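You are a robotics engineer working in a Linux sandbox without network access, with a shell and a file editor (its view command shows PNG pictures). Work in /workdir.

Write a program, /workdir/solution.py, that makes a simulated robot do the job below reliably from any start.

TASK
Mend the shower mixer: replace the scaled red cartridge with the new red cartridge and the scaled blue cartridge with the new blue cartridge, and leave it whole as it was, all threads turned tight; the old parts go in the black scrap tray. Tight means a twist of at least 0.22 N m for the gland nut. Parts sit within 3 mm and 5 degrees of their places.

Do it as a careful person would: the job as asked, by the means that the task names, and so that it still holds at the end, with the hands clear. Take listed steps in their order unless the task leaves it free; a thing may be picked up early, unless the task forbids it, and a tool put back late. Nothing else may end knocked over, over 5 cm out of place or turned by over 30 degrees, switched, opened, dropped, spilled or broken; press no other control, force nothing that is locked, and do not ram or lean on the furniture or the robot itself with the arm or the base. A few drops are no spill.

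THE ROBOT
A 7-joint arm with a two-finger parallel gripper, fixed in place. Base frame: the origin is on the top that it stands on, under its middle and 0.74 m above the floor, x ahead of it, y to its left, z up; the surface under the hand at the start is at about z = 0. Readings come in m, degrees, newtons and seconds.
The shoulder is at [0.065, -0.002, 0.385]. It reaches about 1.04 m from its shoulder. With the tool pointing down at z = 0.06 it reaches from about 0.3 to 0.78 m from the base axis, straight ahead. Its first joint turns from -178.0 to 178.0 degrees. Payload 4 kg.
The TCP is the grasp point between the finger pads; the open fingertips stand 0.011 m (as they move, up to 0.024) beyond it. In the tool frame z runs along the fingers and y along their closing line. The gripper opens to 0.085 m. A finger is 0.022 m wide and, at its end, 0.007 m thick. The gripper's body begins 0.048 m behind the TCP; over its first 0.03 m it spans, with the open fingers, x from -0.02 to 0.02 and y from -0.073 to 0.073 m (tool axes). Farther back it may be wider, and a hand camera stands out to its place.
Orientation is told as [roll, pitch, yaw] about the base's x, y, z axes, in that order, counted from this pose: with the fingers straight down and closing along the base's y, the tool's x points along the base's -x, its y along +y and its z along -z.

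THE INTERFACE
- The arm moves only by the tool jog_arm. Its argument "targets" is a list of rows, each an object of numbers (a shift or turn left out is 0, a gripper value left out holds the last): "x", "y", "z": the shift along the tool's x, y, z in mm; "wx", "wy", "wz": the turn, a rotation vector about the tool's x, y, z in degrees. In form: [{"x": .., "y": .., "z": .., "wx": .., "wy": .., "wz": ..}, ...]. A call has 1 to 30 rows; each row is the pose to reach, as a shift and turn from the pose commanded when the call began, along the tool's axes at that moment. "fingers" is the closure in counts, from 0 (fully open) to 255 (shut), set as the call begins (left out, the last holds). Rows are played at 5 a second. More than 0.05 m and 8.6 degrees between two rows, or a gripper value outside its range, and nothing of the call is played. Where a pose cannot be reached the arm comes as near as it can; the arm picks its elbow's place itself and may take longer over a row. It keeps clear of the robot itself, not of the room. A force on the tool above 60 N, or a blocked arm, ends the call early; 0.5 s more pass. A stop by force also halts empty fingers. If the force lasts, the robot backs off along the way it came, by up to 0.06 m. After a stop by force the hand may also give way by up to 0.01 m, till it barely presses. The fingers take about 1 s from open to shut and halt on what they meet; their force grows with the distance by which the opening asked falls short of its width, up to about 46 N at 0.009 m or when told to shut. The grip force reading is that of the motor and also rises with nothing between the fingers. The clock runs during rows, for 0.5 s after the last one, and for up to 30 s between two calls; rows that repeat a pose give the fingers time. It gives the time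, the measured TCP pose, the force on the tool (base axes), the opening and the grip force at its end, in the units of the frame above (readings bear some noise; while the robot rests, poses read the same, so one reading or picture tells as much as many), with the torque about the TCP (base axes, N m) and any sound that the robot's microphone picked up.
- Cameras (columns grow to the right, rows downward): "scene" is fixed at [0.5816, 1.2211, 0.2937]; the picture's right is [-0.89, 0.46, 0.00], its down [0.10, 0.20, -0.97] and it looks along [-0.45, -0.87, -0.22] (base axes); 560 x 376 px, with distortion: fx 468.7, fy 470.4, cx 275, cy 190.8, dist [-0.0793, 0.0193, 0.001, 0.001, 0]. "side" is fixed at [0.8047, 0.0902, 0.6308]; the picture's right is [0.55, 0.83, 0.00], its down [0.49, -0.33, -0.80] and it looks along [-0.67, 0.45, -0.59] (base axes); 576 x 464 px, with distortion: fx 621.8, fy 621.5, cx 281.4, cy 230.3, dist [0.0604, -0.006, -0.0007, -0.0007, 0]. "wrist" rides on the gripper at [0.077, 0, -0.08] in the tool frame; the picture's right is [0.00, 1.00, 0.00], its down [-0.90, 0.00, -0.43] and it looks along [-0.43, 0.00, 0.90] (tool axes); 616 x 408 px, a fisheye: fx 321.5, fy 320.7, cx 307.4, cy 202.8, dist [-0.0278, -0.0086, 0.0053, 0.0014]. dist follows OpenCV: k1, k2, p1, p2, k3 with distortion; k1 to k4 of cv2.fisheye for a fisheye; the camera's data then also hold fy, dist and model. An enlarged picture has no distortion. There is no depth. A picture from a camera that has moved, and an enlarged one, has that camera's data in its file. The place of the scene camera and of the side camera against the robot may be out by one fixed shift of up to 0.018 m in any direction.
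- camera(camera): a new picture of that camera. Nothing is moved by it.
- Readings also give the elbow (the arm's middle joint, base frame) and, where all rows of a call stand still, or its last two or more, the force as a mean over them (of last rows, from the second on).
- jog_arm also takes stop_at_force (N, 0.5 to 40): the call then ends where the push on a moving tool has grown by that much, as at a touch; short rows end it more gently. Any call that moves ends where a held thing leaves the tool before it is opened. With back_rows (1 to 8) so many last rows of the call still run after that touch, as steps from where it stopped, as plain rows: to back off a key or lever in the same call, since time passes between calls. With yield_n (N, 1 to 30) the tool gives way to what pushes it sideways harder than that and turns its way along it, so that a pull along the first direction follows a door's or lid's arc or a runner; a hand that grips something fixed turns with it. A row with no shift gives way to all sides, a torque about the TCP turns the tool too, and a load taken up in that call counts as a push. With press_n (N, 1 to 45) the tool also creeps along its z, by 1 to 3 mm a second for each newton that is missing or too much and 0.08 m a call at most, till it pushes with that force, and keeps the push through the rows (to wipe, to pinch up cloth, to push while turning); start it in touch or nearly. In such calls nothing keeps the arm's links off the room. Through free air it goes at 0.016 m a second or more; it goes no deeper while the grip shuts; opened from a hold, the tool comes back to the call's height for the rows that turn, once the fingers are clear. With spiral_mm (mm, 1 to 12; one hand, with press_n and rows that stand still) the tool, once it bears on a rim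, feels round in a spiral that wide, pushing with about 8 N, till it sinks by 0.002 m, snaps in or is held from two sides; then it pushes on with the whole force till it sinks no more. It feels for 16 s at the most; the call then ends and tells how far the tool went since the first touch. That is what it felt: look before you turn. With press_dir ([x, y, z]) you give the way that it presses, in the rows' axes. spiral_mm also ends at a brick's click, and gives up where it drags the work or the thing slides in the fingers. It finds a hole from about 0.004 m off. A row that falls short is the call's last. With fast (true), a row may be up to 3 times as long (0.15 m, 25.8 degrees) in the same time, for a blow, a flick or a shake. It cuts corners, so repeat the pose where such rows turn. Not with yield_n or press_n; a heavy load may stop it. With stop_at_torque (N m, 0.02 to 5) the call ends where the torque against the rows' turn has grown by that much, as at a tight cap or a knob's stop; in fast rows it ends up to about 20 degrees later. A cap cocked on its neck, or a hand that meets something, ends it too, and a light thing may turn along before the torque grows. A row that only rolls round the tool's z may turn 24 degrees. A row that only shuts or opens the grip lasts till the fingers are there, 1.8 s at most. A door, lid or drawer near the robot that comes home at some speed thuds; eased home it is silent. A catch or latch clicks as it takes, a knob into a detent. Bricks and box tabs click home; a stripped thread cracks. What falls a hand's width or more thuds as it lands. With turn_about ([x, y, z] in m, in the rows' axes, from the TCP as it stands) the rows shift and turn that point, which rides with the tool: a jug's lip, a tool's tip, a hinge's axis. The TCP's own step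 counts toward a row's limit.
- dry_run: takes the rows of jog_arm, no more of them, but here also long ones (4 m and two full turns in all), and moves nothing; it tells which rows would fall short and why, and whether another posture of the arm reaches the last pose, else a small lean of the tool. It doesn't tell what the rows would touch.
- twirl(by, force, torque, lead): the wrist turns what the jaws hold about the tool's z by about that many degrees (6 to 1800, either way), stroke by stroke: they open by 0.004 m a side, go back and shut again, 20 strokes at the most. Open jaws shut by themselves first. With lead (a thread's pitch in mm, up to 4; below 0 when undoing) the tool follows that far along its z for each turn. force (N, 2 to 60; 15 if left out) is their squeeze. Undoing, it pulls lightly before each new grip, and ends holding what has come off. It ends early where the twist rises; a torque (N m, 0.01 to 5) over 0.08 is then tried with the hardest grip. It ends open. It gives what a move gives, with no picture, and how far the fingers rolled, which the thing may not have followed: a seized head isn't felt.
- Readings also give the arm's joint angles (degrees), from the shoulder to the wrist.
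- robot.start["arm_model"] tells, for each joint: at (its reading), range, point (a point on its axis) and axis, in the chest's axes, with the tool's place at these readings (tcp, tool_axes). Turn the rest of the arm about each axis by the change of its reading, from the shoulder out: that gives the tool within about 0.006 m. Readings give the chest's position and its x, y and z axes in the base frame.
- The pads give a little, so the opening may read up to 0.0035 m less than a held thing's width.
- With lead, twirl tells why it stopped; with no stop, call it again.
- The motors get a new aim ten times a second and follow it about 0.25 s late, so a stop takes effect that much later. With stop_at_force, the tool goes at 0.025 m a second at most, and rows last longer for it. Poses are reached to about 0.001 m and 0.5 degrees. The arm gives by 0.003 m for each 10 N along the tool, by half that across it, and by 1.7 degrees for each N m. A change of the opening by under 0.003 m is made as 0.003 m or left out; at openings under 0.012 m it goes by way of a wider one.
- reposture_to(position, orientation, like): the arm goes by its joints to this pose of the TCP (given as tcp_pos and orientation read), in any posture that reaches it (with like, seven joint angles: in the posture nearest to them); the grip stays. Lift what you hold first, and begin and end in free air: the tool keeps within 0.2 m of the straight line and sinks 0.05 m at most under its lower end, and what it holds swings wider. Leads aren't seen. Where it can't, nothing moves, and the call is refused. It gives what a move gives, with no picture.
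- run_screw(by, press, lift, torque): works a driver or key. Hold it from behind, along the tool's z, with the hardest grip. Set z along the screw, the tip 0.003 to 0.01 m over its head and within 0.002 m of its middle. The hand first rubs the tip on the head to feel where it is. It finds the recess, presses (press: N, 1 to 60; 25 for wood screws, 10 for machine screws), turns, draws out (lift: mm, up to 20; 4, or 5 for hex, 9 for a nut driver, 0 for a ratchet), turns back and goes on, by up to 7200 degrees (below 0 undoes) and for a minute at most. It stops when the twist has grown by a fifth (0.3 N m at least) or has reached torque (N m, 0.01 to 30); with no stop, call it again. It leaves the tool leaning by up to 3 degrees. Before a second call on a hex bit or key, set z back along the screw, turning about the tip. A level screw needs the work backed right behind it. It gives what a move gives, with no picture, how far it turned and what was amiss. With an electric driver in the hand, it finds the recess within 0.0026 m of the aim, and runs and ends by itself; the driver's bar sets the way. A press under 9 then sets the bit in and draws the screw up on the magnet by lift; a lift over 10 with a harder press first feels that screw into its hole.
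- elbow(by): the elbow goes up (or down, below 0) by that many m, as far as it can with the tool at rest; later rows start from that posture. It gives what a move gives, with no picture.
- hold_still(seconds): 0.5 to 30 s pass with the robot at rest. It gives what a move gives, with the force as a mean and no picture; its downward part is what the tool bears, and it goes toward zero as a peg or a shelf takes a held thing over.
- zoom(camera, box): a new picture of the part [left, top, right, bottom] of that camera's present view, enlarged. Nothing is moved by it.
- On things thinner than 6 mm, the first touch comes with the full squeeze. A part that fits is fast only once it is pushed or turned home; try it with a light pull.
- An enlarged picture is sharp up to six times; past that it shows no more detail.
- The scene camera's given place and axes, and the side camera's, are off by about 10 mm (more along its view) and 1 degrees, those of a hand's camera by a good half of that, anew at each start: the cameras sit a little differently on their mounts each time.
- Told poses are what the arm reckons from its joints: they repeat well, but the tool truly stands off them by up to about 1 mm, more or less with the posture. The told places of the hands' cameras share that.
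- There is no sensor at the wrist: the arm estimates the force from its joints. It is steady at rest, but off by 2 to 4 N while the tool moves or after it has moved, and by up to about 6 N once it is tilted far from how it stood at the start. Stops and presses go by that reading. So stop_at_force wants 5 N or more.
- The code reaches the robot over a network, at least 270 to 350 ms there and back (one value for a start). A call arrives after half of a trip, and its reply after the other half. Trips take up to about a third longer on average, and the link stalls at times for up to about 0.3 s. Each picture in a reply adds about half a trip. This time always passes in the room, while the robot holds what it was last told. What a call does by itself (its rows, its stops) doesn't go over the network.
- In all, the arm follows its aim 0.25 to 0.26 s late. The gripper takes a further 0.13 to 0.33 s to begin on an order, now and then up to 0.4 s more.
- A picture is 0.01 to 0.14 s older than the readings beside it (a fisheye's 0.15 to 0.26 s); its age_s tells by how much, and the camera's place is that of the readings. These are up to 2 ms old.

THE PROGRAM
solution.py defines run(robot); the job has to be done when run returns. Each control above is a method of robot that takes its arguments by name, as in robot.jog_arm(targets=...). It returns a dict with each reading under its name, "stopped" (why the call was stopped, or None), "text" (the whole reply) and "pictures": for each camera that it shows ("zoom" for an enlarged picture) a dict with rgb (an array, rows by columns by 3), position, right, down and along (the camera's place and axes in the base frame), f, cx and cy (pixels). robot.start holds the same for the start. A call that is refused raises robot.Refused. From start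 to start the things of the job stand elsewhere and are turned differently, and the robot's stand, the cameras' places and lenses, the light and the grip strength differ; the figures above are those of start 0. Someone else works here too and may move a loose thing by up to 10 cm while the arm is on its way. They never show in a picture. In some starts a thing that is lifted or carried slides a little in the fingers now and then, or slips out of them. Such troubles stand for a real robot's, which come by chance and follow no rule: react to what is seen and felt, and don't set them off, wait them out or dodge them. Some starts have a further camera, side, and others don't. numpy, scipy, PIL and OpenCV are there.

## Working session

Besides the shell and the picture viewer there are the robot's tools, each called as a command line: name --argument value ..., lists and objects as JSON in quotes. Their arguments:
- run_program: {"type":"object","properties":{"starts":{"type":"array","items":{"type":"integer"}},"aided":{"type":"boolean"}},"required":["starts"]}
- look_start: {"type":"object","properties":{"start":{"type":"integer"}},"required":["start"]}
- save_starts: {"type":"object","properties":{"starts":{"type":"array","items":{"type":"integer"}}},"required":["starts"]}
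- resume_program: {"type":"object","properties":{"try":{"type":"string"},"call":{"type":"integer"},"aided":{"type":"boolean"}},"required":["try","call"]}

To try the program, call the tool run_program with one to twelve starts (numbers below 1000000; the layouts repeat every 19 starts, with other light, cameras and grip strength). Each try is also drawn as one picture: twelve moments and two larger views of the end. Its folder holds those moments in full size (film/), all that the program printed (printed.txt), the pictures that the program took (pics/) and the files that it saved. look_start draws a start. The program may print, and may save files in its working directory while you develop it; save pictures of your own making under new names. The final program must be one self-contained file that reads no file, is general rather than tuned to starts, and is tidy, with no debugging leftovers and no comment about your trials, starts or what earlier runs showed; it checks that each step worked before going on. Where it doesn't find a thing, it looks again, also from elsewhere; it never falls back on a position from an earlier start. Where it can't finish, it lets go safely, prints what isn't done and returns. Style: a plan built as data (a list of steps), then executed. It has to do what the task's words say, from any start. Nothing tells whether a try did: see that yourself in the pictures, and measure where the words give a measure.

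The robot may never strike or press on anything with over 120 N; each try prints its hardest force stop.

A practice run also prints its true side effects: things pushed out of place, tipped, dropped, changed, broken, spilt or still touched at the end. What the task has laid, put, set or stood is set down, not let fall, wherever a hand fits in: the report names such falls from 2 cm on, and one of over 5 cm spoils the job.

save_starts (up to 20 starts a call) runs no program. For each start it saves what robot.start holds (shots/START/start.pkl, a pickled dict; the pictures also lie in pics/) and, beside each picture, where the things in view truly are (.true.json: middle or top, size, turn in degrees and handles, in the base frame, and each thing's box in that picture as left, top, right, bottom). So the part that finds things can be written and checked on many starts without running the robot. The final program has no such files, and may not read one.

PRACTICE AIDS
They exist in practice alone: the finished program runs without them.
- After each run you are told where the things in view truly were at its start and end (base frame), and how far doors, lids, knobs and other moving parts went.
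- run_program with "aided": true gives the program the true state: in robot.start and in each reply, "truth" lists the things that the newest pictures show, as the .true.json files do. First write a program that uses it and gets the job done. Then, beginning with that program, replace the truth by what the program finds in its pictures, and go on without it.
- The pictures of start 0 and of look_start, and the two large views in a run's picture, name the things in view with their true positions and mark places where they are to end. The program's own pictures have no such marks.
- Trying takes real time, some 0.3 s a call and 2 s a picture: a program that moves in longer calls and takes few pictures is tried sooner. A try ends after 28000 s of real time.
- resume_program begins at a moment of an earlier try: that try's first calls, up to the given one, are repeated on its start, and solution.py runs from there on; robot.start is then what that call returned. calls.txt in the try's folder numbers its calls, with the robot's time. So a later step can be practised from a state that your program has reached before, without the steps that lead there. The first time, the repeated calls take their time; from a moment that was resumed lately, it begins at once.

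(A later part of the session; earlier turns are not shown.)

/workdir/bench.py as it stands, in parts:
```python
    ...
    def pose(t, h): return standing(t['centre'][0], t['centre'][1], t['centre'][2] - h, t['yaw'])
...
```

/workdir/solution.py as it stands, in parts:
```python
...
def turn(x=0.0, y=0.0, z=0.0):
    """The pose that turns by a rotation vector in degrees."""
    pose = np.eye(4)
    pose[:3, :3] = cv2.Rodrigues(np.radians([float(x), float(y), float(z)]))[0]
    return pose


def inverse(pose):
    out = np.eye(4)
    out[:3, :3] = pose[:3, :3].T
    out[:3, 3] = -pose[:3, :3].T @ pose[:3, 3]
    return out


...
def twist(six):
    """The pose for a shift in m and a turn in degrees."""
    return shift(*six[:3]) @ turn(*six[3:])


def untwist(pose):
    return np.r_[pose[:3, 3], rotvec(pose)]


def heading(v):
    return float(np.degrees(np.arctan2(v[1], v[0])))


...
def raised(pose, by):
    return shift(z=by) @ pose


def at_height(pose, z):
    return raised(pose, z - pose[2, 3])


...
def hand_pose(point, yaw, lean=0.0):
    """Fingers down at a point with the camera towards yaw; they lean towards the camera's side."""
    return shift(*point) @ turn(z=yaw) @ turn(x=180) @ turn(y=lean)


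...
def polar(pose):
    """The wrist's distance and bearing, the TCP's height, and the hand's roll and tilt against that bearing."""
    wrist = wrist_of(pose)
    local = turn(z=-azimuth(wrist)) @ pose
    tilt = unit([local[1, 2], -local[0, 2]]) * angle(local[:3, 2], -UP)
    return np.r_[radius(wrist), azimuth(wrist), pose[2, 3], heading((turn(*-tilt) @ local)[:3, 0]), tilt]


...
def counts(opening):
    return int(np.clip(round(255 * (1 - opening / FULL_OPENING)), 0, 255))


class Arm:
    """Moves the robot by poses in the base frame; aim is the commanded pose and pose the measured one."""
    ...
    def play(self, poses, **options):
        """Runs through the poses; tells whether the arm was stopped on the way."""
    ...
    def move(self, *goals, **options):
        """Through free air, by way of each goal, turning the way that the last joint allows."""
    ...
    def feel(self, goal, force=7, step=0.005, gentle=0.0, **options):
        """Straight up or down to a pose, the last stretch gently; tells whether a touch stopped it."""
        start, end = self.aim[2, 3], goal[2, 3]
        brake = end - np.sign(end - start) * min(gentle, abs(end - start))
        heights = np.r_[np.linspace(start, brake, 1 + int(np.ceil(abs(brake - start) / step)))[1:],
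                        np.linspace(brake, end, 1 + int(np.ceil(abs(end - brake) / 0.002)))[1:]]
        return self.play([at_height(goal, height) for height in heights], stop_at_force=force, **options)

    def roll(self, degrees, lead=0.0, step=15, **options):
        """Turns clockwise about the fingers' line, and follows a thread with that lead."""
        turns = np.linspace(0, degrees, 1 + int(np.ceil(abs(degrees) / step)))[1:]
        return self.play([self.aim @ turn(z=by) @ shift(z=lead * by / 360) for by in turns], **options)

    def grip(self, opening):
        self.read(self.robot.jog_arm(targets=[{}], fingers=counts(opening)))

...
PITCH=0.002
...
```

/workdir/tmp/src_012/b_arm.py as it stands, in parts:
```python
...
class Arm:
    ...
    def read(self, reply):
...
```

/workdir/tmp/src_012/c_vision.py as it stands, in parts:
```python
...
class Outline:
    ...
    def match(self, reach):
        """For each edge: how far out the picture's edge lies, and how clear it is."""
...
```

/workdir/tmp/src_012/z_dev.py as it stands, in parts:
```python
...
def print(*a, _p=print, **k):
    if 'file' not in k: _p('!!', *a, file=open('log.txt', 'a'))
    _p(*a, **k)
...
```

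```bash
cd /workdir; cut -c1-170 runs/013_start124/log.txt; cat tmp/b1.txt
```

```text
gripped [309.2 389.7  80.2] roll 32.5 F [0.6, -0.2, 0.0] Tz 0.2 gap 0.0389  
      [('shower mix', [0.322, 0.437, 0.03], 75.0, 0), ('gland nut', [0.309, 0.389, 0.066], -120.0, 0), ('gland nut', [0.335, 0.486, 0.06], 75.0, 0)]
=== cw 0 pull 0
pull held=True [309.2 389.8  80.2] roll 32.6 F [0.1, 0.2, -0.2] Tz -0.03 gap 0.0389 stopped in row 4: the force on the tool changed by as much a 
start [309.2 389.7  80.2] roll 32.6 F [0.1, 0.3, -0.1] Tz -0.06 gap 0.0389  
   T [0.04, -0.1, 0.11, 0.08, -0.04, -0.07, -0.1, -0.07, -0.03, -0.21, -0.08, 0.03, 0.04, 0.1]
reversed [309.1 389.9  80.2] roll 72.7 F [-0.7, -1.0, 0.5] Tz 0.1 gap 0.0389  
      [('shower mix', [0.322, 0.437, 0.03], 75.0, 0), ('gland nut', [0.309, 0.39, 0.066], -80.0, 0), ('gland nut', [0.335, 0.486, 0.06], 75.0, 0)]
pull held=False [309.8 389.8  85.7] roll 72.7 F [0.8, 0.3, -0.3] Tz 0.03 gap 0.0389  
placed [309.  390.   80.3] roll 32.7 F [-1.2, 0.5, 1.9] Tz 0.05 gap 0.0389 stopped in row 7: the force on the tool changed by as much a 
      [('shower mix', [0.322, 0.437, 0.03], 75.0, 0), ('gland nut', [0.309, 0.389, 0.066], -120.0, 0), ('gland nut', [0.335, 0.486, 0.06], 75.0, 0)]
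=== cw 0 pull 0.002
pull held=True [309.1 389.9  80.3] roll 32.7 F [0.8, -2.0, 0.6] Tz -0.02 gap 0.0389 stopped in row 4: the force on the tool changed by as much a 
start [308.8 389.7  81.9] roll 32.7 F [-0.4, -0.8, -2.2] Tz -0.05 gap 0.0389  
   T [0.13, 0.06, -0.06, 0.07, 0.05, -0.05, 0.05, 0.09, 0.04, 0.07, -0.03, 0.19, 0.07, 0.15]
reversed [309.5 390.   82.8] roll 72.8 F [-0.3, -0.8, -1.1] Tz 0.15 gap 0.0389  
      [('shower mix', [0.322, 0.438, 0.03], 75.0, 0), ('gland nut', [0.31, 0.39, 0.068], -80.0, 0), ('gland nut', [0.335, 0.486, 0.06], 75.0, 0)]
pull held=False [309.1 390.1  87.5] roll 72.7 F [1.3, -0.7, -1.4] Tz -0.07 gap 0.0389  
placed [309.3 389.5  80.4] roll 32.8 F [0.4, -1.0, 1.2] Tz 0.1 gap 0.0389 stopped in row 5: the force on the tool changed by as much a 
      [('shower mix', [0.322, 0.437, 0.03], 75.0, 0), ('gland nut', [0.309, 0.389, 0.066], -120.0, 0), ('gland nut', [0.335, 0.486, 0.06], 75.0, 0)]
=== cw 15 pull 0
pull held=True [309.2 389.4  80.4] roll 32.8 F [-0.4, -0.7, 0.3] Tz -0.21 gap 0.0389 stopped in row 4: the force on the tool changed by as much a 
in [309.5 389.3  80.4] roll 17.7 F [-1.6, -0.4, -0.4] Tz 0.18 gap 0.0389  
back [311.1 390.5  80.1] roll 30.3 F [1.4, 1.6, 1.3] Tz -1.31 gap 0.0413  
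start [311.1 390.4  80.1] roll 30.4 F [1.7, 1.9, 1.3] Tz -1.3 gap 0.0413  
   T [-1.26, -1.29]
reversed [310.8 391.7  79.8] roll 34.2 F [2.7, 2.7, -0.3] Tz -1.29 gap 0.0422  
      [('shower mix', [0.322, 0.437, 0.03], 78.0, 0), ('gland nut', [0.311, 0.388, 0.066], -129.0, 0), ('gland nut', [0.332, 0.486, 0.06], 78.0, 0)]
=== cw 45 pull 0
pull held=False [308.6 389.8  85.3] roll 32.7 F [0.7, -1.5, -0.7] Tz -0.17 gap 0.0393  
placed [309.5 390.3  85.1] roll 32.6 F [0.1, -1.3, 1.1] Tz 0.05 gap 0.0393 stopped in row 5: the force on the tool changed by as much a 
      [('shower mix', [0.321, 0.437, 0.03], 78.0, 0), ('gland nut', [0.311, 0.388, 0.066], -120.0, 0), ('gland nut', [0.332, 0.486, 0.06], 78.0, 0)]
in [311.9 389.4  84.9] roll -12.5 F [2.9, -5.2, 11.0] Tz 0.09 gap 0.0389  
back [310.3 390.3  84.9] roll 32.3 F [2.0, -3.6, 11.8] Tz 0.08 gap 0.0389  
start [310.3 390.3  84.9] roll 32.3 F [2.2, -3.5, 11.3] Tz 0.08 gap 0.0389  
   T [0.05, -0.17, -0.32, -0.22, -0.09, -0.22, 0.0, -0.07, -0.12, -0.01, 0.03, -0.09, -0.12, 0.12]
reversed [309.3 389.9  85. ] roll 72.8 F [0.8, -2.5, 10.0] Tz 0.12 gap 0.0389  
      [('shower mix', [0.321, 0.437, 0.03], 78.0, 0), ('gland nut', [0.311, 0.388, 0.066], -80.0, 0), ('gland nut', [0.332, 0.486, 0.06], 78.0, 0)]
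pull held=False [309.3 389.7  86.1] roll 72.8 F [0.3, -0.8, -2.3] Tz 0.04 gap 0.0389  
placed [309.3 390.1  90.1] roll 32.9 F [1.1, -2.3, 1.8] Tz -0.12 gap 0.0389 stopped in row 3: the force on the tool changed by as much a 
      [('shower mix', [0.321, 0.437, 0.03], 78.0, 0), ('gland nut', [0.311, 0.388, 0.066], -120.0, 0), ('gland nut', [0.332, 0.486, 0.06], 78.0, 0)]
=== cw 100 pull 0
pull held=True [310.5 390.8  90.3] roll 32.5 F [1.6, -0.2, -2.5] Tz 0.07 gap 0.0389 stopped in row 2: the force on the tool changed by as much a 
in [313.1 387.4  89.3] roll -66.8 F [4.8, -8.2, 21.3] Tz -0.01 gap 0.0389  
back [310.4 390.8  90. ] roll 32.9 F [1.8, -1.6, 16.9] Tz 0.04 gap 0.0389  
start [310.4 390.8  90. ] roll 33.0 F [1.8, -1.5, 17.1] Tz 0.07 gap 0.0389  
   T [0.0, -0.06, -0.1, -0.18, -0.16, 0.0, -0.03, -0.04, -0.11, -0.17, 0.0, -0.02, -0.02, -0.01]
reversed [309.  390.6  90.1] roll 72.8 F [1.1, -5.1, 19.3] Tz -0.01 gap 0.0389  
      [('shower mix', [0.321, 0.437, 0.03], 78.0, 0), ('gland nut', [0.311, 0.388, 0.066], -80.0, 0), ('gland nut', [0.332, 0.486, 0.06], 78.0, 0)]
pull held=False [308.9 390.5  90.1] roll 73.0 F [2.6, -0.5, 6.2] Tz 0.01 gap 0.0389  
placed [310.5 390.7  89.8] roll 32.9 F [0.6, -0.2, -0.8] Tz 0.22 gap 0.0389 stopped in row 3: the force on the tool changed by as much a 
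      [('shower mix', [0.321, 0.437, 0.03], 78.0, 0), ('gland nut', [0.31, 0.388, 0.066], -120.0, 0), ('gland nut', [0.332, 0.486, 0.06], 78.0, 0)]
=== cw 190 pull 0
pull held=True [310.5 390.6  89.8] roll 33.1 F [-0.5, -0.9, -0.7] Tz 0.22 gap 0.0389 stopped in row 2: the force on the tool changed by as much a 
in [310.  385.4  88.2] roll -156.9 F [-3.5, -13.1, 25.0] Tz -0.05 gap 0.0389  
back [310.7 390.7  89.4] roll 32.4 F [0.4, -3.2, 17.2] Tz -0.06 gap 0.0389  
start [310.7 390.7  89.4] roll 32.4 F [0.3, -3.4, 17.4] Tz -0.06 gap 0.0389  
   T [-0.12, -0.16, 0.0, -0.18, -0.26, -0.21, -0.05, -0.09, -0.13, 0.05, -0.03, -0.13, -0.08, 0.03]
reversed [309.1 390.3  89.4] roll 72.5 F [-2.2, -6.5, 21.6] Tz 0.03 gap 0.0389  
      [('shower mix', [0.321, 0.437, 0.03], 78.0, 0), ('gland nut', [0.311, 0.388, 0.066], -80.0, 0), ('gland nut', [0.332, 0.486, 0.06], 78.0, 0)]
pull held=False [309.  390.3  89.5] roll 72.5 F [-0.2, -1.6, 8.3] Tz 0.06 gap 0.0389  
placed [310.5 390.8  89.5] roll 32.4 F [1.1, 0.2, -0.8] Tz 0.05 gap 0.0389 stopped in row 4: the force on the tool changed by as much a 
      [('shower mix', [0.321, 0.437, 0.03], 78.0, 0), ('gland nut', [0.31, 0.388, 0.066], -120.0, 0), ('gland nut', [0.332, 0.486, 0.06], 78.0, 0)]
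=== cw 0 pull 0.004
pull held=True [310.5 390.8  89.5] roll 32.5 F [1.9, -0.3, -1.4] Tz 0.04 gap 0.0389 stopped in row 2: the force on the tool changed by as much a 
start [310.5 390.8  89.4] roll 33.2 F [3.5, -2.3, 10.3] Tz -0.02 gap 0.0389  
   T [-0.01, -0.11, -0.07, -0.04, -0.07, -0.1, 0.0, -0.03, 0.05, -0.01, -0.12, -0.08, -0.24, -0.24]
reversed [308.8 390.4  89.6] roll 73.2 F [-0.4, -1.3, 11.5] Tz -0.24 gap 0.0389  
      [('shower mix', [0.321, 0.437, 0.03], 78.0, 0), ('gland nut', [0.31, 0.388, 0.066], -79.0, 0), ('gland nut', [0.332, 0.486, 0.06], 78.0, 0)]
pull held=False [308.4 389.8  89.6] roll 73.2 F [1.7, 0.8, 0.0] Tz -0.2 gap 0.0389  
placed [309.1 390.5  89.7] roll 33.4 F [3.1, 0.6, -0.9] Tz 0.0 gap 0.0389 stopped in row 4: the force on the tool changed by as much a 
      [('shower mix', [0.32, 0.436, 0.03], 77.0, 0), ('gland nut', [0.309, 0.388, 0.066], -119.0, 0), ('gland nut', [0.331, 0.485, 0.06], 77.0, 0)]
clutter- cover plate       v0 n  88 hi[0.14 0.22 0.39 0.48]
clutter- cover plate       v1 n  88 hi[0.16 0.24 0.4  0.52]
clutter- cover plate       v2 n  89 hi[0.12 0.27 0.4  0.52]
clutter- cover plate       v3 n  87 hi[0.1  0.25 0.36 0.46]
clutter- gland nut         v0 n  26 hi[0.38 0.49 0.51 0.53]
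clutter- gland nut         v1 n  26 hi[0.38 0.49 0.51 0.53]
clutter- gland nut         v2 n  23 hi[0.3  0.47 0.57 0.63]
clutter- gland nut         v3 n  25 hi[0.23 0.35 0.39 0.41]
clutter- handle            v0 n 102 hi[0.33 0.46 0.52 0.58]
clutter- handle            v1 n 102 hi[0.33 0.46 0.52 0.62]
clutter- handle            v2 n 110 hi[0.27 0.44 0.53 0.79]
clutter- handle            v3 n 110 hi[0.22 0.4  0.53 0.72]
far+     cover plate       v0 n  81 lo[0.66 0.68 0.77 0.86] xy[0.6 2.2 6.3] z>2:0
far+     cover plate       v1 n  81 lo[0.66 0.68 0.77 0.86] xy[0.6 2.2 6.3] z>2:0
far+     cover plate       v2 n  81 lo[0.61 0.66 0.76 0.85] xy[0.6 2.1 6.3] z>2:0
far+     cover plate       v3 n  81 lo[0.57 0.65 0.75 0.84] xy[0.6 2.2 6.2] z>2:0
far+     gland nut         v0 n  24 lo[0.77 0.81 0.84 0.88] xy[0.9 1.7 1.8] z>2:0
far+     gland nut         v1 n  24 lo[0.77 0.81 0.84 0.88] xy[0.9 1.7 1.8] z>2:0
far+     gland nut         v2 n  24 lo[0.69 0.73 0.78 0.84] xy[0.9 1.7 1.8] z>2:0
far+     gland nut         v3 n  24 lo[0.64 0.67 0.73 0.79] xy[0.9 1.7 1.8] z>2:0
far+     handle            v0 n 137 lo[0.5  0.53 0.62 0.73] xy[0.9 1.9 5.7] z>2:0
far+     handle            v1 n 137 lo[0.5  0.53 0.62 0.73] xy[0.9 1.9 5.7] z>2:0
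far+     handle            v2 n 137 lo[0.45 0.5  0.6  0.69] xy[0.9 1.9 5.7] z>2:0
far+     handle            v3 n 137 lo[0.43 0.49 0.55 0.65] xy[0.9 1.9 5.4] z>2:0
far+     mixer             v0 n  64 lo[0.71 0.71 0.75 0.81] xy[0.7 2.3 4.9] z>2:0
far+     mixer             v1 n  64 lo[0.71 0.72 0.75 0.81] xy[0.7 2.3 4.9] z>2:0
far+     mixer             v2 n  64 lo[0.59 0.67 0.69 0.76] xy[0.7 2.3 5. ] z>2:0
far+     mixer             v3 n  64 lo[0.51 0.59 0.63 0.7 ] xy[0.7 2.4 5. ] z>2:0
far+     new cartridge     v0 n  59 lo[0.72 0.75 0.77 0.85] xy[0.8 2.2 2.4] z>2:0
far+     new cartridge     v1 n  59 lo[0.74 0.75 0.79 0.85] xy[0.8 2.2 2.4] z>2:0
far+     new cartridge     v2 n  59 lo[0.64 0.65 0.67 0.76] xy[0.8 2.  2.4] z>2:0
far+     new cartridge     v3 n  59 lo[0.53 0.57 0.6  0.66] xy[0.9 2.  2.4] z>2:0
far+     scaled cartridge  v0 n  79 lo[0.63 0.68 0.71 0.77] xy[1.  2.9 6.1] z>2:0
far+     scaled cartridge  v1 n  79 lo[0.63 0.69 0.71 0.77] xy[1.  2.9 5.8] z>2:0
far+     scaled cartridge  v2 n  79 lo[0.53 0.57 0.65 0.73] xy[1.1 3.8 6.8] z>2:0
far+     scaled cartridge  v3 n  79 lo[0.27 0.51 0.54 0.66] xy[ 1.1  6.4 18.1] z>2:0
far+     scrap tray        v0 n  87 lo[0.49 0.5  0.55 0.68] xy[4.  6.  6.5] z>2:0
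far+     scrap tray        v1 n  87 lo[0.49 0.5  0.55 0.68] xy[4.  6.  6.5] z>2:0
far+     scrap tray        v2 n  87 lo[0.47 0.49 0.54 0.68] xy[3.9 6.  6.5] z>2:0
far+     scrap tray        v3 n  87 lo[0.45 0.48 0.53 0.67] xy[3.9 6.  6.6] z>2:0
hand+    gland nut         v0 n  21 lo[0.75 0.78 0.83 0.93] xy[0.7 1.4 1.4] z>2:0
hand+    gland nut         v1 n  21 lo[0.75 0.78 0.83 0.93] xy[0.7 1.4 1.4] z>2:0
hand+    gland nut         v2 n  21 lo[0.75 0.78 0.82 0.91] xy[0.7 1.4 1.4] z>2:0
hand+    gland nut         v3 n  21 lo[0.75 0.77 0.81 0.9 ] xy[0.7 1.4 1.5] z>2:0
hand+    handle            v0 n  12 lo[0.75 0.77 0.8  0.88] xy[0.5 0.9 0.9] z>2:0
hand+    handle            v1 n  12 lo[0.77 0.78 0.81 0.88] xy[0.5 0.9 0.9] z>2:0
hand+    handle            v2 n  12 lo[0.77 0.77 0.79 0.87] xy[0.5 0.9 0.9] z>2:0
hand+    handle            v3 n  12 lo[0.75 0.76 0.78 0.84] xy[0.5 0.9 0.9] z>2:0
hand+    new cartridge     v0 n  22 lo[0.61 0.61 0.63 0.7 ] xy[0.9 1.6 2.1] z>2:0
hand+    new cartridge     v1 n  22 lo[0.61 0.61 0.63 0.7 ] xy[0.9 1.6 2. ] z>2:0
hand+    new cartridge     v2 n  22 lo[0.53 0.56 0.59 0.64] xy[0.7 2.  4.3] z>2:1
hand+    new cartridge     v3 n  22 lo[0.48 0.51 0.53 0.58] xy[0.9 2.1 4.4] z>2:2
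settle+  cover plate       v0 n  57 lo[0.65 0.67 0.71 0.8 ] xy[0.6 1.3 1.4] z>2:0
settle+  cover plate       v1 n  57 lo[0.65 0.67 0.72 0.8 ] xy[0.7 1.3 1.4] z>2:0
settle+  cover plate       v2 n  57 lo[0.63 0.64 0.71 0.78] xy[0.6 1.2 1.4] z>2:0
settle+  cover plate       v3 n  57 lo[0.61 0.62 0.68 0.75] xy[0.6 1.2 1.4] z>2:0
settle+  gland nut         v0 n 131 lo[0.56 0.69 0.76 0.87] xy[0.7 1.2 1.5] z>2:0
settle+  gland nut         v1 n 131 lo[0.56 0.69 0.76 0.87] xy[0.7 1.2 1.5] z>2:0
settle+  gland nut         v2 n 131 lo[0.42 0.61 0.71 0.81] xy[0.6 1.3 1.6] z>2:0
settle+  gland nut         v3 n 131 lo[0.4  0.54 0.65 0.76] xy[0.7 1.3 1.6] z>2:0
settle+  handle            v0 n  54 lo[0.65 0.67 0.71 0.78] xy[0.6 1.1 1.2] z>2:0
settle+  handle            v1 n  54 lo[0.65 0.67 0.71 0.78] xy[0.6 1.1 1.2] z>2:0
settle+  handle            v2 n  54 lo[0.62 0.65 0.68 0.75] xy[0.6 1.1 1.2] z>2:0
settle+  handle            v3 n  54 lo[0.57 0.62 0.64 0.71] xy[0.6 1.1 1.2] z>2:0
settle+  new cartridge     v0 n 119 lo[0.45 0.53 0.59 0.73] xy[0.7 1.3 2.1] z>2:1
settle+  new cartridge     v1 n 119 lo[0.45 0.54 0.59 0.73] xy[0.7 1.2 2.1] z>2:1
settle+  new cartridge     v2 n 119 lo[0.42 0.5  0.57 0.69] xy[0.7 1.2 1.6] z>2:0
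settle+  new cartridge     v3 n 119 lo[0.39 0.43 0.51 0.62] xy[0.7 1.2 1.5] z>2:1
settle+  scaled cartridge  v0 n  99 lo[0.48 0.59 0.64 0.73] xy[0.7 1.3 1.4] z>2:0
settle+  scaled cartridge  v1 n  99 lo[0.48 0.59 0.64 0.73] xy[0.7 1.3 1.4] z>2:0
settle+  scaled cartridge  v2 n  99 lo[0.48 0.57 0.6  0.71] xy[0.7 1.3 1.4] z>2:0
settle+  scaled cartridge  v3 n  99 lo[0.42 0.47 0.53 0.67] xy[0.6 1.2 1.4] z>2:0
settle-  cover plate       v0 n  96 hi[0.23 0.33 0.36 0.4 ]
settle-  cover plate       v1 n  96 hi[0.24 0.35 0.38 0.4 ]
settle-  cover plate       v2 n  96 hi[0.2  0.3  0.34 0.37]
settle-  cover plate       v3 n  96 hi[0.19 0.26 0.32 0.34]
settle-  gland nut         v0 n  38 hi[0.38 0.48 0.54 0.55]
settle-  gland nut         v1 n  38 hi[0.38 0.48 0.54 0.55]
settle-  gland nut         v2 n  38 hi[0.27 0.4  0.42 0.44]
settle-  gland nut         v3 n  38 hi[0.25 0.33 0.39 0.4 ]
settle-  handle            v0 n 163 hi[0.16 0.24 0.27 0.29]
settle-  handle            v1 n 163 hi[0.16 0.24 0.27 0.33]
settle-  handle            v2 n 162 hi[0.11 0.17 0.2  0.25]
settle-  handle            v3 n 162 hi[0.09 0.14 0.16 0.18]
track+   cover plate       v0 n  76 lo[0.65 0.68 0.71 0.86] xy[0.7 1.7 2.2] z>2:0
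track+   cover plate       v1 n  76 lo[0.67 0.68 0.71 0.86] xy[0.7 1.7 2.2] z>2:0
track+   cover plate       v2 n  76 lo[0.67 0.68 0.71 0.85] xy[0.7 1.7 2.2] z>2:0
track+   cover plate       v3 n  76 lo[0.66 0.67 0.7  0.83] xy[0.7 1.7 2.1] z>2:0
track+   gland nut         v0 n  58 lo[0.64 0.74 0.78 0.85] xy[0.5 1.1 1.6] z>2:0
track+   gland nut         v1 n  58 lo[0.64 0.74 0.78 0.85] xy[0.5 1.1 1.6] z>2:0
track+   gland nut         v2 n  58 lo[0.56 0.67 0.72 0.81] xy[0.5 1.2 1.6] z>2:0
track+   gland nut         v3 n  58 lo[0.51 0.63 0.67 0.79] xy[0.5 1.2 1.7] z>2:0
track+   handle            v0 n 135 lo[0.15 0.57 0.65 0.74] xy[ 0.7  1.5 18.2] z>2:0
track+   handle            v1 n 135 lo[0.15 0.57 0.65 0.74] xy[ 0.7  1.5 18.2] z>2:0
track+   handle            v2 n 135 lo[0.11 0.51 0.63 0.72] xy[ 0.7  1.4 17.2] z>2:0
track+   handle            v3 n 135 lo[0.08 0.54 0.6  0.68] xy[ 0.7  1.3 12.9] z>2:0
track+   mixer             v0 n 161 lo[0.62 0.69 0.72 0.78] xy[0.6 1.1 1.5] z>2:0
track+   mixer             v1 n 161 lo[0.62 0.69 0.72 0.78] xy[0.6 1.1 1.5] z>2:0
track+   mixer             v2 n 161 lo[0.6  0.66 0.68 0.75] xy[0.6 1.1 1.5] z>2:0
track+   mixer             v3 n 161 lo[0.56 0.62 0.64 0.71] xy[0.6 1.1 1.5] z>2:0
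track+   new cartridge     v0 n  39 lo[0.7  0.72 0.74 0.78] xy[0.7 1.9 2.1] z>2:0
track+   new cartridge     v1 n  39 lo[0.71 0.73 0.74 0.78] xy[0.7 1.9 2.1] z>2:0
track+   new cartridge     v2 n  39 lo[0.69 0.69 0.7  0.75] xy[0.7 1.9 2.1] z>2:0
track+   new cartridge     v3 n  39 lo[0.6  0.62 0.63 0.67] xy[0.8 1.9 2. ] z>2:0
track+   scaled cartridge  v0 n  34 lo[0.72 0.74 0.75 0.78] xy[0.7 1.8 1.9] z>2:0
track+   scaled cartridge  v1 n  34 lo[0.72 0.74 0.75 0.78] xy[0.7 1.8 1.9] z>2:0
track+   scaled cartridge  v2 n  34 lo[0.71 0.72 0.72 0.76] xy[0.7 1.8 1.9] z>2:0
track+   scaled cartridge  v3 n  34 lo[0.64 0.65 0.67 0.71] xy[0.6 1.8 1.9] z>2:0
track+   scrap tray        v0 n  29 lo[0.49 0.51 0.61 0.77] xy[1.3 5.7 6.1] z>2:0
track+   scrap tray        v1 n  29 lo[0.49 0.51 0.61 0.77] xy[1.3 5.7 6.1] z>2:0
track+   scrap tray        v2 n  29 lo[0.49 0.51 0.61 0.77] xy[1.3 5.7 6.1] z>2:0
track+   scrap tray        v3 n  29 lo[0.47 0.51 0.61 0.76] xy[1.4 5.7 6.1] z>2:0
track-   cover plate       v0 n  70 hi[0.24 0.43 0.5  0.53]
track-   cover plate       v1 n  70 hi[0.24 0.46 0.5  0.54]
track-   cover plate       v2 n  71 hi[0.25 0.46 0.49 0.53]
track-   cover plate       v3 n  71 hi[0.24 0.45 0.48 0.52]
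track-   gland nut         v0 n  57 hi[0.21 0.3  0.36 0.42]
track-   gland nut         v1 n  57 hi[0.21 0.3  0.36 0.42]
track-   gland nut         v2 n  57 hi[0.18 0.24 0.31 0.4 ]
track-   gland nut         v3 n  57 hi[0.14 0.23 0.3  0.36]
track-   handle            v0 n 126 hi[0.16 0.25 0.34 0.47]
track-   handle            v1 n 126 hi[0.16 0.26 0.34 0.47]
track-   handle            v2 n 126 hi[0.13 0.23 0.3  0.45]
track-   handle            v3 n 127 hi[0.11 0.2  0.26 0.38]
track-   new cartridge     v0 n  37 hi[0.2  0.35 0.36 0.41]
track-   new cartridge     v1 n  37 hi[0.21 0.37 0.37 0.41]
track-   new cartridge     v2 n  37 hi[0.17 0.23 0.32 0.35]
track-   new cartridge     v3 n  37 hi[0.13 0.21 0.3  0.31]
track-   scaled cartridge  v0 n  33 hi[0.26 0.35 0.42 0.46]
track-   scaled cartridge  v1 n  33 hi[0.28 0.36 0.43 0.46]
track-   scaled cartridge  v2 n  33 hi[0.19 0.29 0.37 0.42]
track-   scaled cartridge  v3 n  33 hi[0.17 0.26 0.33 0.39]
1273.9296374320984
```

```bash
cd /workdir && cat > tmp/x_nut.py <<'E'
def P(*a):
    with open('log.txt','a') as f: print(*a,file=f)
def run(robot):
    a=Arm(robot)
    def log(tag):
        r=a.reply; P(tag,np.round(a.pose[:3,3]*1000,1),'aimz',round(a.aim[2,3]*1000,1),'roll',round(polar(a.pose)[3],1),'F',r['force'],'Tz',r['torque'][2],'gap',r['finger_gap'],(r['stopped'] or '')[:16],a.heard); a.heard=''
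    def pic():
        r=robot.camera(camera='wrist'); P('     ',[(t['name'][:6],t.get('centre'),t.get('yaw'),t.get('tilt')) for t in r['truth'] if any(k in t['name'] for k in ('nut','body'))][:2])
    base=hand_pose((.3088,.3896,.080),120.3+30+60*round((heading(a.aim[:3,0])-150.3)/60))
    base=base@turn(z=-120)
    a.move(at_height(base,.168)); a.feel(base,fingers=counts(.055)); a.grip(0); log('gripped')
    def back(n,step=2):
        T=[]
        for k in range(n):
            a.roll(-step,PITCH); T.append(a.twist)
            if T[-1]<-.45: break
        P('   T',T,'roll',round(polar(a.aim)[3],1)); return T[-1]>=-.45
    def free():
        s=a.aim; held=a.feel(raised(s,.004),step=.002); log(f'pull held={held}')
        if held: a.play([s])
        return not held
    for trial in range(2):
        for cw in (6,15,30,45,60,100):
            a.roll(cw,PITCH,5 if trial else 15); log(f'in {cw}')
            ok=back(5); log('back')
            if ok: break
            a.roll(2); a.play([raised(a.aim,.002)]); log(' pulled'); ok=back(3); a.play([raised(a.aim,-.002)]); a.roll(3)
            if ok: break
        pic()
        left=polar(base)[3]-polar(a.aim)[3]
        ok=back(int(left/4)+6,4); pic()
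        if not ok or not free(): break
        a.play([at_height(base@twist(untwist(inverse(base)@a.aim)*s),a.aim[2,3]) for s in (.75,.5,.25,0)])
        a.feel(at_height(base,.074),step=.003,gentle=.014); log('placed'); a.grip(.055); log('open'); a.play([base]); a.grip(0); log('shut')
E
cat src/[ab]_*.py > solution.py; echo "PITCH=0.002" >> solution.py; cat tmp/x_nut.py >> solution.py; python3 -c "import solution"
```

```text
(no output)
```

resume_program --try "012_start124" --call 132 --aided true

```text
start 124: the program ran to its end; ended at 472 s after 76 calls; force stops 0; side effects: mixer nut1 is still touched; picture: runs/014_start124/film.png
truly, at the start (base frame, m): shower mixer body middle [0.322, 0.437, 0.03], turned 75.0 degrees; new red cartridge middle [0.482, 0.051, 0.043], turned 40.0 degrees; new blue cartridge middle [0.4, 0.168, 0.043], turned 95.0 degrees; cover plate middle [0.322, 0.437, 0.076], turned 75.0 degrees; gland nut middle [0.309, 0.389, 0.06], turned 75.0 degrees; red topped handle middle [0.309, 0.389, 0.101], turned 75.0 degrees; gland nut middle [0.335, 0.486, 0.06], turned 75.0 degrees; blue topped handle middle [0.335, 0.486, 0.101], turned 75.0 degrees; black scrap tray top [0.365, 0.685, 0.004], turned 86.0 degrees; mixer leaflet middle [0.016, 0.509, 0.133], turned 70.0 degrees; scrap tray middle [0.365, 0.685, 0.014], turned 86.0 degrees
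truly, at the end (base frame, m): shower mixer body middle [0.322, 0.437, 0.03], turned 75.0 degrees; new red cartridge middle [0.309, 0.389, 0.075], turned 100.0 degrees; new blue cartridge middle [0.4, 0.168, 0.043], turned 95.0 degrees; cover plate middle [0.448, 0.413, 0.005], turned 75.0 degrees; gland nut middle [0.309, 0.389, 0.066], turned -120.0 degrees; red topped handle middle [0.538, 0.322, 0.018], turned 60.0 degrees; gland nut middle [0.335, 0.486, 0.06], turned 75.0 degrees; blue topped handle middle [0.193, 0.442, 0.018], turned 90.0 degrees; scaled red cartridge middle [0.364, 0.661, 0.039], turned 120.0 degrees; scaled blue cartridge middle [0.335, 0.486, 0.075], turned 75.0 degrees; black scrap tray top [0.365, 0.685, 0.004], turned 86.0 degrees; cartridge board middle [0.415, 0.112, 0.01], turned 83.0 degrees; mixer leaflet middle [0.016, 0.509, 0.133], turned 70.0 degrees; scrap tray middle [0.365, 0.685, 0.014], turned 86.0 degrees; brown carton back bottom flap middle [0.339, 0.3, -0.344], turned to 0.0 degrees (shut 90.0, open 0.0); brown carton back wall middle [0.255, 0.3, -0.344], turned to 178.0 degrees (shut 90.0, open 0.0)
truly, parts that move: brown carton back bottom flap turns from 90 (shut) to 0 (open) degrees: 0 at the start, 0 to 0 on the way, 0 at the end; brown carton back wall turns from 90 (shut) to 0 (open) degrees: 178 at the start, 178 to 178 on the way, 178 at the end
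```

```bash
cd /workdir; cut -c1-190 runs/014_start124/log.txt
```

```text
gripped [309.1 389.   80.3] aimz 80.0 roll 92.8 F [0.2, -0.6, 0.0] Tz 0.23 gap 0.0389  
in 6 [309.  389.   80.3] aimz 80.0 roll 86.9 F [-1.0, -1.2, -0.1] Tz 0.08 gap 0.0389  
   T [0.01, -0.01, 0.05, 0.18, -0.8] roll 96.9
back [309.  389.   80.4] aimz 80.0 roll 95.0 F [0.3, 0.6, -1.3] Tz -0.8 gap 0.0389  
 pulled [309.  389.   80.4] aimz 82.0 roll 94.9 F [2.2, 1.8, -6.6] Tz 0.21 gap 0.0389  
   T [0.04, -0.08, -0.13] roll 100.9
      [('shower', [0.322, 0.437, 0.03], 75.0, 0), ('gland ', [0.309, 0.389, 0.066], -115.0, 0)]
   T [-0.19, -0.08, 0.03, 0.09, 0.03] roll 117.9
      [('shower', [0.322, 0.437, 0.03], 75.0, 0), ('gland ', [0.309, 0.389, 0.066], -95.0, 0)]
pull held=False [309.4 389.5  83.8] aimz 84.2 roll 117.7 F [-1.2, -0.8, -1.5] Tz -0.17 gap 0.0389  
placed [309.3 389.   80.5] aimz 80.5 roll 92.9 F [-0.5, -1.0, 0.6] Tz 0.08 gap 0.0389 stopped in row 4 
open [309.3 389.   80.4] aimz 80.5 roll 92.9 F [-0.1, -0.5, 0.9] Tz 0.09 gap 0.0551  
shut [309.3 389.   80.5] aimz 80.0 roll 92.9 F [-0.2, -0.3, 1.0] Tz 0.06 gap 0.0389  
in 6 [309.3 389.   80.5] aimz 80.0 roll 86.8 F [0.2, -2.4, 1.7] Tz 0.07 gap 0.0389  
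   T [-0.12, 0.09, 0.08, -0.75] roll 94.9
back [309.3 389.   80.5] aimz 80.0 roll 93.1 F [-2.2, -1.1, -0.5] Tz -0.75 gap 0.0389  
 pulled [309.3 389.   80.5] aimz 82.0 roll 93.0 F [-0.9, 0.2, -4.4] Tz 0.15 gap 0.0389  
   T [-0.92] roll 94.9
in 15 [309.3 389.   80.5] aimz 79.9 roll 76.7 F [1.7, -2.6, 2.9] Tz 0.04 gap 0.0389  
   T [0.05, -0.05, -0.97] roll 82.9
back [309.3 389.   80.5] aimz 80.0 roll 80.6 F [-1.1, 0.1, 3.3] Tz -0.97 gap 0.0389  
 pulled [309.3 389.   80.5] aimz 82.0 roll 80.6 F [-0.1, 0.9, -1.6] Tz -0.27 gap 0.0389  
   T [-1.04] roll 82.9
in 30 [309.3 389.   80.3] aimz 79.8 roll 50.2 F [-0.9, -0.6, 1.9] Tz 0.11 gap 0.0389  
   T [0.13, 0.05, 0.05, -0.03, 0.01] roll 59.9
back [309.3 389.   80.3] aimz 79.9 roll 60.0 F [-1.2, -2.0, 1.3] Tz 0.01 gap 0.0389  
      [('shower', [0.322, 0.437, 0.03], 75.0, 0), ('gland ', [0.309, 0.389, 0.066], -153.0, 0)]
   T [-0.08, 0.1, -0.07, -0.06, -0.12, -0.03, 0.12, -0.14, -0.03, -0.05, 0.04, 0.03, 0.1, 0.01] roll 115.9
      [('shower', [0.322, 0.437, 0.03], 75.0, 0), ('gland ', [0.31, 0.389, 0.066], -97.0, 1)]
pull held=False [308.9 388.8  83.3] aimz 84.2 roll 115.5 F [0.5, 0.0, -1.3] Tz -0.19 gap 0.0389  
placed [309.4 388.7  80.5] aimz 80.5 roll 93.1 F [0.6, -2.2, -0.3] Tz 0.13 gap 0.0389 stopped in row 5 
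open [309.4 388.7  80.5] aimz 80.5 roll 93.1 F [0.1, -1.6, -0.8] Tz 0.14 gap 0.0551  
shut [309.4 388.7  80.2] aimz 80.0 roll 93.1 F [0.2, -2.5, -0.4] Tz 0.11 gap 0.0389  
```

```bash
cd /workdir && grep -B4 -A1 " n0 " runs/012_start{115,120}/log.txt | cut -d: -f2- | cut -c1-200 | head -30; echo; grep -B6 -A16 "^!! .*slipped" runs/012_start125/log.txt | cut -c1-190
```

```text
runs/012_start115/log.txt-== inspect scrap tray #335 t920.7 real3127
runs/012_start115/log.txt-  look #337 t924.8 p[391.0, 593.0, 181.0] roll0 lean0
 s0.76 n50 [461.1, 719.0, -0.1] y76.7 t0.0 d[-1.7, -1.2, 0.1] r[-0.0, -0.0, -0.8] err [-2.9, 4.0, -0.1] cpu0
 s0.80 n95 [456.6, 687.9, 4.1] y134.7 t0.0 d[1.6, -0.7, -0.2] r[0.0, 0.0, -0.0] err [-1.4, -0.1, 0.1] cpu0
    track #337 scaled blue cartridge: s0.00 n0 [466.4, 738.4, 4.0] y149.7 t0.0 d[0.0, 0.0, 0.1] r[-0.0, -0.0, 0.0] err [-1.6, 1.4, 0.0] cpu0
runs/012_start115/log.txt-  look #340 t931.0 p[388.0, 596.0, 200.0] roll-110 lean0
runs/012_start115/log.txt-  look #343 t937.2 p[388.0, 596.0, 200.0] roll0 lean0
runs/012_start115/log.txt-  look #346 t943.5 p[388.0, 596.0, 200.0] roll110 lean0
    settle #346 scaled blue cartridge: s0.00 n0 [558.4, 519.1, 39.7] y86.6 t0.0  err [90.4, -217.9, 35.7] cpu0
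 s0.80 n300 [466.2, 737.0, 3.9] y0.0 t0.0  err [-1.8, 0.0, -0.1] cpu22
--
runs/012_start120/log.txt-  look #392 t1007.9 p[334.0, 623.0, 200.0] roll-110 lean0
 s0.10 n134 [374.6, 503.1, 55.0] y35.4 t0.0  err [-12.4, -243.9, 51.0] cpu0
 s0.80 n341 [387.7, 747.0, 4.3] y0.0 t0.0  err [0.7, -0.0, 0.3] cpu31
 [0.387, 0.747, 0.039], 'yaw': 90.0, 'tilt': 0}, {'centre': [0.39, 0.797, 0.039], 'yaw': 105.0, 'tilt': 0}]
    track #392 scaled blue cartridge: s0.00 n0 [390.5, 797.6, 4.0] y105.1 t0.0 d[0.0, 0.0, -0.1] r[-0.0, -0.0, 0.0] err [0.5, 0.6, 0.0] cpu0
runs/012_start120/log.txt-  look #394 t1039.6 p[320.0, 628.0, 200.0] roll-110 lean0
runs/012_start120/log.txt-  look #397 t1045.3 p[320.0, 628.0, 200.0] roll-0 lean0
runs/012_start120/log.txt-  look #400 t1051.0 p[321.0, 628.0, 200.0] roll110 lean0
    settle #400 scaled blue cartridge: s0.00 n0 [454.6, 562.3, 40.1] y35.2 t0.1  err [64.6, -234.7, 36.1] cpu0
 s0.78 n305 [390.3, 797.2, 4.1] y0.0 t0.0  err [0.3, 0.2, 0.1] cpu25

  look #18 t71.1 p[159.0, 489.0, 168.0] roll-51 lean0
    track #18 mixer: s0.82 n772 [161.5, 539.4, 0.3] y87.3 t0.1 d[-0.2, 0.2, 0.2] r[0.0, 0.1, -0.0] err [-0.4, -0.7, 0.3] cpu0
    settle #18 red handle: s0.80 n218 [159.3, 489.4, 83.3] y87.3 t0.1 d[0.0, 0.0, 0.1] r[0.0, -0.0, -0.0] err [0.4, -0.6, 0.3] cpu0
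  feel #19 [159.4, 489.4, 110.3] -> False p[158.5, 489.1, 109.8] roll-51 lean0.1 F[0.5, 0.2, 1.1] Tz-0.12 gap0.0584
    heard pop
  feel #21 [159.4, 489.4, 171.5] -> False p[159.4, 489.7, 171.6] roll-51 lean0.1 F[0.5, -1.2, -0.1] Tz-0.01 gap0.042
!! remove red handle: the load slipped
  feel #23 [162.8, 491.0, 171.7] -> False p[162.8, 491.2, 171.7] roll-51 lean0.1 F[-0.4, 0.2, 0.8] Tz-0.22 gap0.0
  look #25 t87.5 p[163.0, 492.0, 199.0] roll-110 lean0
  look #27 t91.2 p[164.0, 492.0, 200.0] roll0 lean0
  look #30 t97.6 p[164.0, 491.0, 201.0] roll110 lean0
    settle #30 red handle: s0.80 n654 [159.0, 489.3, 83.9] y87.3 t0.1  err [0.1, -0.7, -0.1] cpu0
    pin_down #30 red handle: s0.80 n654 [159.1, 489.3, 84.1] y0.0 t0.0  err [0.1, -0.7, 0.1] cpu38
  EXAMINED red handle True True [159.0, 489.3, 83.9] y87.3 t0.1 [{'centre': [0.159, 0.49, 0.102], 'yaw': 68.0, 'tilt': 0}]
  look #32 t130.4 p[160.0, 490.0, 168.0] roll54 lean0
    track #32 mixer: s0.80 n714 [161.9, 539.4, 0.0] y87.3 t0.0 d[0.6, 0.1, 0.2] r[0.0, -0.0, 0.0] err [-0.1, -0.6, 0.0] cpu0
    settle #32 red handle: s0.86 n218 [159.5, 489.5, 84.3] y87.3 t0.0 d[-0.1, 0.1, 0.2] r[-0.0, -0.0, -0.0] err [0.5, -0.5, 0.3] cpu0
  feel #33 [159.5, 489.5, 111.3] -> False p[160.0, 489.4, 111.3] roll54 lean0.1 F[0.6, -0.5, 1.6] Tz0.11 gap0.0584
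  feel #35 [159.5, 489.5, 172.0] -> False p[159.8, 489.1, 172.6] roll54 lean0.2 F[0.5, -0.6, -0.1] Tz-0.04 gap0.0416
  look #37 t145.3 p[418.0, 532.0, 172.0] roll49 lean0
    in_hand #37 red handle: s0.90 n127 [417.7, 531.8, 145.2] y60.2 t0.1 d[-0.2, -0.4, -0.2] r[-0.1, 0.0, 0.0] err [-0.2, -1.2, 0.2] cpu1
    bare True [417.5, 532.5, 0.0] y60.0 t0.0
  feel #39 [417.8, 532.4, 17.2] -> True p[417.8, 532.5, 28.0] roll49 lean0.3 F[-0.2, -0.1, 3.3] Tz-0.16 gap0.0416
--
  look #115 t363.7 p[221.0, 739.0, 171.0] roll-3 lean11
    track #115 scaled red cartridge: s0.83 n146 [221.6, 738.8, 4.0] y135.0 t0.0 d[0.2, -1.2, 0.2] r[0.0, 0.0, -0.0] err [-0.4, -1.2, 0.0] cpu0
== fit new red cartridge #115 t363.7 real1145
  look #117 t370.1 p[405.0, 178.0, 169.0] roll3 lean0
    track #117 new red cartridge: s0.63 n150 [404.5, 178.4, 8.0] y0.0 t0.0 d[0.1, 0.2, 0.7] r[0.0, -0.0, 0.0] err [-0.5, -0.6, -0.0] cpu0
  feel #118 [404.5, 178.4, 70.0] -> False p[404.6, 179.0, 71.1] roll2 lean0.2 F[-0.2, -0.1, 2.2] Tz0.02 gap0.0276
!! fit new red cartridge: the load slipped
  feel #122 [407.2, 180.2, 168.6] -> False p[407.3, 179.9, 169.0] roll2 lean0.3 F[-0.1, 0.3, -0.3] Tz0.06 gap0.0
  look #125 t391.3 p[407.0, 180.0, 200.0] roll110 lean0
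  look #127 t395.0 p[406.0, 179.0, 200.0] roll0 lean0
  look #130 t401.2 p[407.0, 180.0, 200.0] roll-110 lean0
    settle #130 new red cartridge: s0.00 n0 [159.8, 489.3, 39.9] y86.9 t0.1  err [-244.2, 310.3, 31.9] cpu0
    pin_down #130 new red cartridge: s0.59 n447 [404.4, 177.9, 8.3] y0.0 t0.0  err [0.4, -1.1, 0.3] cpu12
  EXAMINED new red cartridge True False [404.4, 177.9, 8.3] y0.0 t0.0 [{'centre': [0.404, 0.179, 0.043], 'yaw': 108.0, 'tilt': 0}, {'centre': [0.422, 0.338, 0.043], 'yaw': -118.0, 'tilt': 0}
  look #132 t418.1 p[404.0, 177.0, 168.0] roll-57 lean0
    track #132 new red cartridge: s0.62 n150 [404.4, 178.0, 7.9] y0.0 t0.0 d[-0.0, 0.1, -0.3] r[0.0, 0.0, -0.0] err [0.4, -1.0, -0.1] cpu0
  feel #133 [404.4, 178.0, 69.9] -> False p[403.7, 177.6, 69.8] roll-57 lean0.0 F[0.0, -0.3, 1.5] Tz0.12 gap0.028
  feel #135 [404.4, 178.0, 206.9] -> False p[403.9, 177.7, 207.3] roll-57 lean0.0 F[0.9, -1.0, 0.1] Tz0.22 gap0.012
  look #137 t437.0 p[133.0, 476.0, 207.0] roll-54 lean0
    track #137 mixer: s0.75 n659 [161.6, 539.3, -0.3] y87.3 t0.0 d[-0.8, 0.1, -0.3] r[-0.0, -0.1, 0.4] err [-0.4, -0.7, -0.3] cpu0
    in_hand #138 new red cartridge: s0.46 n61 [132.0, 474.5, 145.5] y56.9 t0.6 d[-1.0, -1.5, 0.3] r[-0.2, 0.2, 0.0] err [-0.7, -1.3, -0.5] cpu1
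  feel #140 [159.7, 490.4, 125.3] -> False p[159.9, 489.9, 125.2] roll-51 lean0.4 F[0.3, 0.2, 0.2] Tz0.1 gap0.012
  feel #141 [159.7, 490.4, 96.3] -> True p[159.4, 490.3, 101.4] roll-51 lean0.2 F[-0.1, -2.3, 1.5] Tz0.05 gap0.012
```

```bash
cd /workdir && python3 - <<'E'
import glob,re,collections
C=collections.Counter()
for f in sorted(glob.glob('runs/012_*/log.txt')):
    L=open(f).read().split('\n'); step=''
    for i,l in enumerate(L):
        if l.startswith('=='): step=' '.join(l.split()[1:2]+[l.split('#')[0].split()[-1]])
        m=re.match(r'  feel #\d+ \[(.*?)\] -> (\w+) p\[(.*?)\].*gap([\d.]+)',l)
        if m:
            z=float(m[1].split(',')[2]); pz=float(m[3].split(',')[2]); gap=float(m[4])
            C[step,round(gap,2),'up' if z>135 else 'z%d'%(z//15*15),m[2]]+=1
for k,v in sorted(C.items()): 
    if k[2]!='up' or k[3]=='True': print(k,v)
E
grep -h -c "heard snap" runs/012_*/log.txt | xargs; grep -h pressed runs/012_*/log.txt | xargs; grep -h heard runs/012_*/log.txt | sort | uniq -c; grep -B3 -A12 "^!! .*slipped" runs/012_start114/log.txt | cut -c1-190
```

```text
('fit cartridge', 0.01, 'z120', 'False') 22
('fit cartridge', 0.01, 'z90', 'False') 2
('fit cartridge', 0.01, 'z90', 'True') 28
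('fit cartridge', 0.03, 'z60', 'False') 23
('fit handle', 0.04, 'z105', 'False') 12
('fit handle', 0.06, 'z15', 'False') 12
('fit nut', 0.04, 'z120', 'False') 18
('fit nut', 0.04, 'z15', 'True') 1
('fit nut', 0.04, 'z60', 'True') 19
('fit nut', 0.04, 'z75', 'True') 2
('fit nut', 0.05, 'z15', 'False') 3
('fit nut', 0.06, 'z15', 'False') 16
('fit plate', 0.06, 'z120', 'False') 1
('fit plate', 0.06, 'z75', 'True') 6
('fit plate', 0.07, 'z15', 'False') 6
('remove handle', 0.04, 'z15', 'True') 24
('remove handle', 0.06, 'z105', 'False') 25
('remove nut', 0.04, 'z0', 'True') 11
('remove nut', 0.04, 'z15', 'True') 11
('remove nut', 0.04, 'z75', 'False') 22
('remove nut', 0.06, 'z60', 'False') 22
('remove plate', 0.06, 'z0', 'True') 12
('remove plate', 0.07, 'z90', 'False') 13
('scrap cartridge', 0.01, 'z45', 'True') 21
('scrap cartridge', 0.01, 'z60', 'True') 1
('scrap cartridge', 0.03, 'z90', 'False') 22
('tighten nut', 0.04, 'z120', 'False') 3
('tighten nut', 0.04, 'z60', 'True') 3
('tighten nut', 0.04, 'z75', 'False') 3
('tighten nut', 0.04, 'z75', 'True') 4
('tighten nut', 0.06, 'z75', 'False') 20
0 2 0 0 2 2 0 2 0 2 0 2
pressed 0.0 pressed -0.1 pressed 0.6 pressed -0.4 pressed -0.4 pressed 0.1 pressed 0.1 pressed -0.1 pressed 0.4 pressed 0.3 pressed -0.5 pressed 0.3
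     24     heard pop
     12     heard snap
    track #44 mixer: s0.74 n609 [199.9, 532.7, -0.2] y113.0 t0.0 d[0.0, 0.2, -0.3] r[0.0, -0.1, -0.0] err [-0.1, 0.7, -0.2] cpu0
    settle #44 cover plate: s0.82 n222 [199.9, 532.8, 70.9] y113.1 t0.0 d[0.0, -0.0, 0.0] r[-0.0, -0.0, 0.0] err [-0.1, 0.8, -0.1] cpu0
  feel #45 [199.9, 532.8, 92.9] -> False p[199.5, 532.6, 92.6] roll38 lean0.1 F[1.1, -3.0, -1.1] Tz0.18 gap0.0723
!! remove cover plate: the load slipped
  feel #49 [200.5, 532.3, 168.5] -> False p[200.2, 532.4, 169.1] roll38 lean0.2 F[0.4, -2.5, -2.0] Tz-0.05 gap0.0
  look #52 t157.5 p[201.0, 532.0, 200.0] roll110 lean0
  look #55 t163.2 p[201.0, 532.0, 200.0] roll0 lean0
  look #58 t168.9 p[201.0, 532.0, 200.0] roll-110 lean0
    settle #58 cover plate: s0.85 n851 [200.6, 532.7, 71.1] y113.5 t0.0  err [-0.4, 0.7, 0.1] cpu0
    pin_down #58 cover plate: s0.40 n471 [-63.8, 745.1, 26.6] y122.0 t16.0  err [-265.6, 214.2, -44.6] cpu3
  EXAMINED cover plate True True [200.6, 532.7, 71.1] y113.5 t0.0 [{'centre': [0.201, 0.532, 0.076], 'yaw': 113.0, 'tilt': 0}]
  look #60 t177.3 p[200.0, 533.0, 168.0] roll38 lean0
    track #60 mixer: s0.73 n605 [200.2, 532.7, -0.1] y113.0 t0.0 d[0.2, -0.0, 0.1] r[0.0, 0.0, -0.0] err [0.2, 0.7, -0.1] cpu0
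    settle #60 cover plate: s0.79 n223 [200.9, 532.6, 71.3] y113.4 t0.0 d[0.0, -0.0, 0.1] r[-0.0, -0.0, -0.0] err [-0.1, 0.6, 0.3] cpu0
  feel #61 [200.9, 532.6, 93.3] -> False p[201.1, 533.0, 93.5] roll38 lean0.1 F[-0.5, -0.4, 0.1] Tz0.05 gap0.0723
  feel #63 [200.9, 532.6, 168.5] -> False p[200.9, 532.9, 169.0] roll38 lean0.1 F[0.0, -1.8, -3.0] Tz-0.04 gap0.056
```

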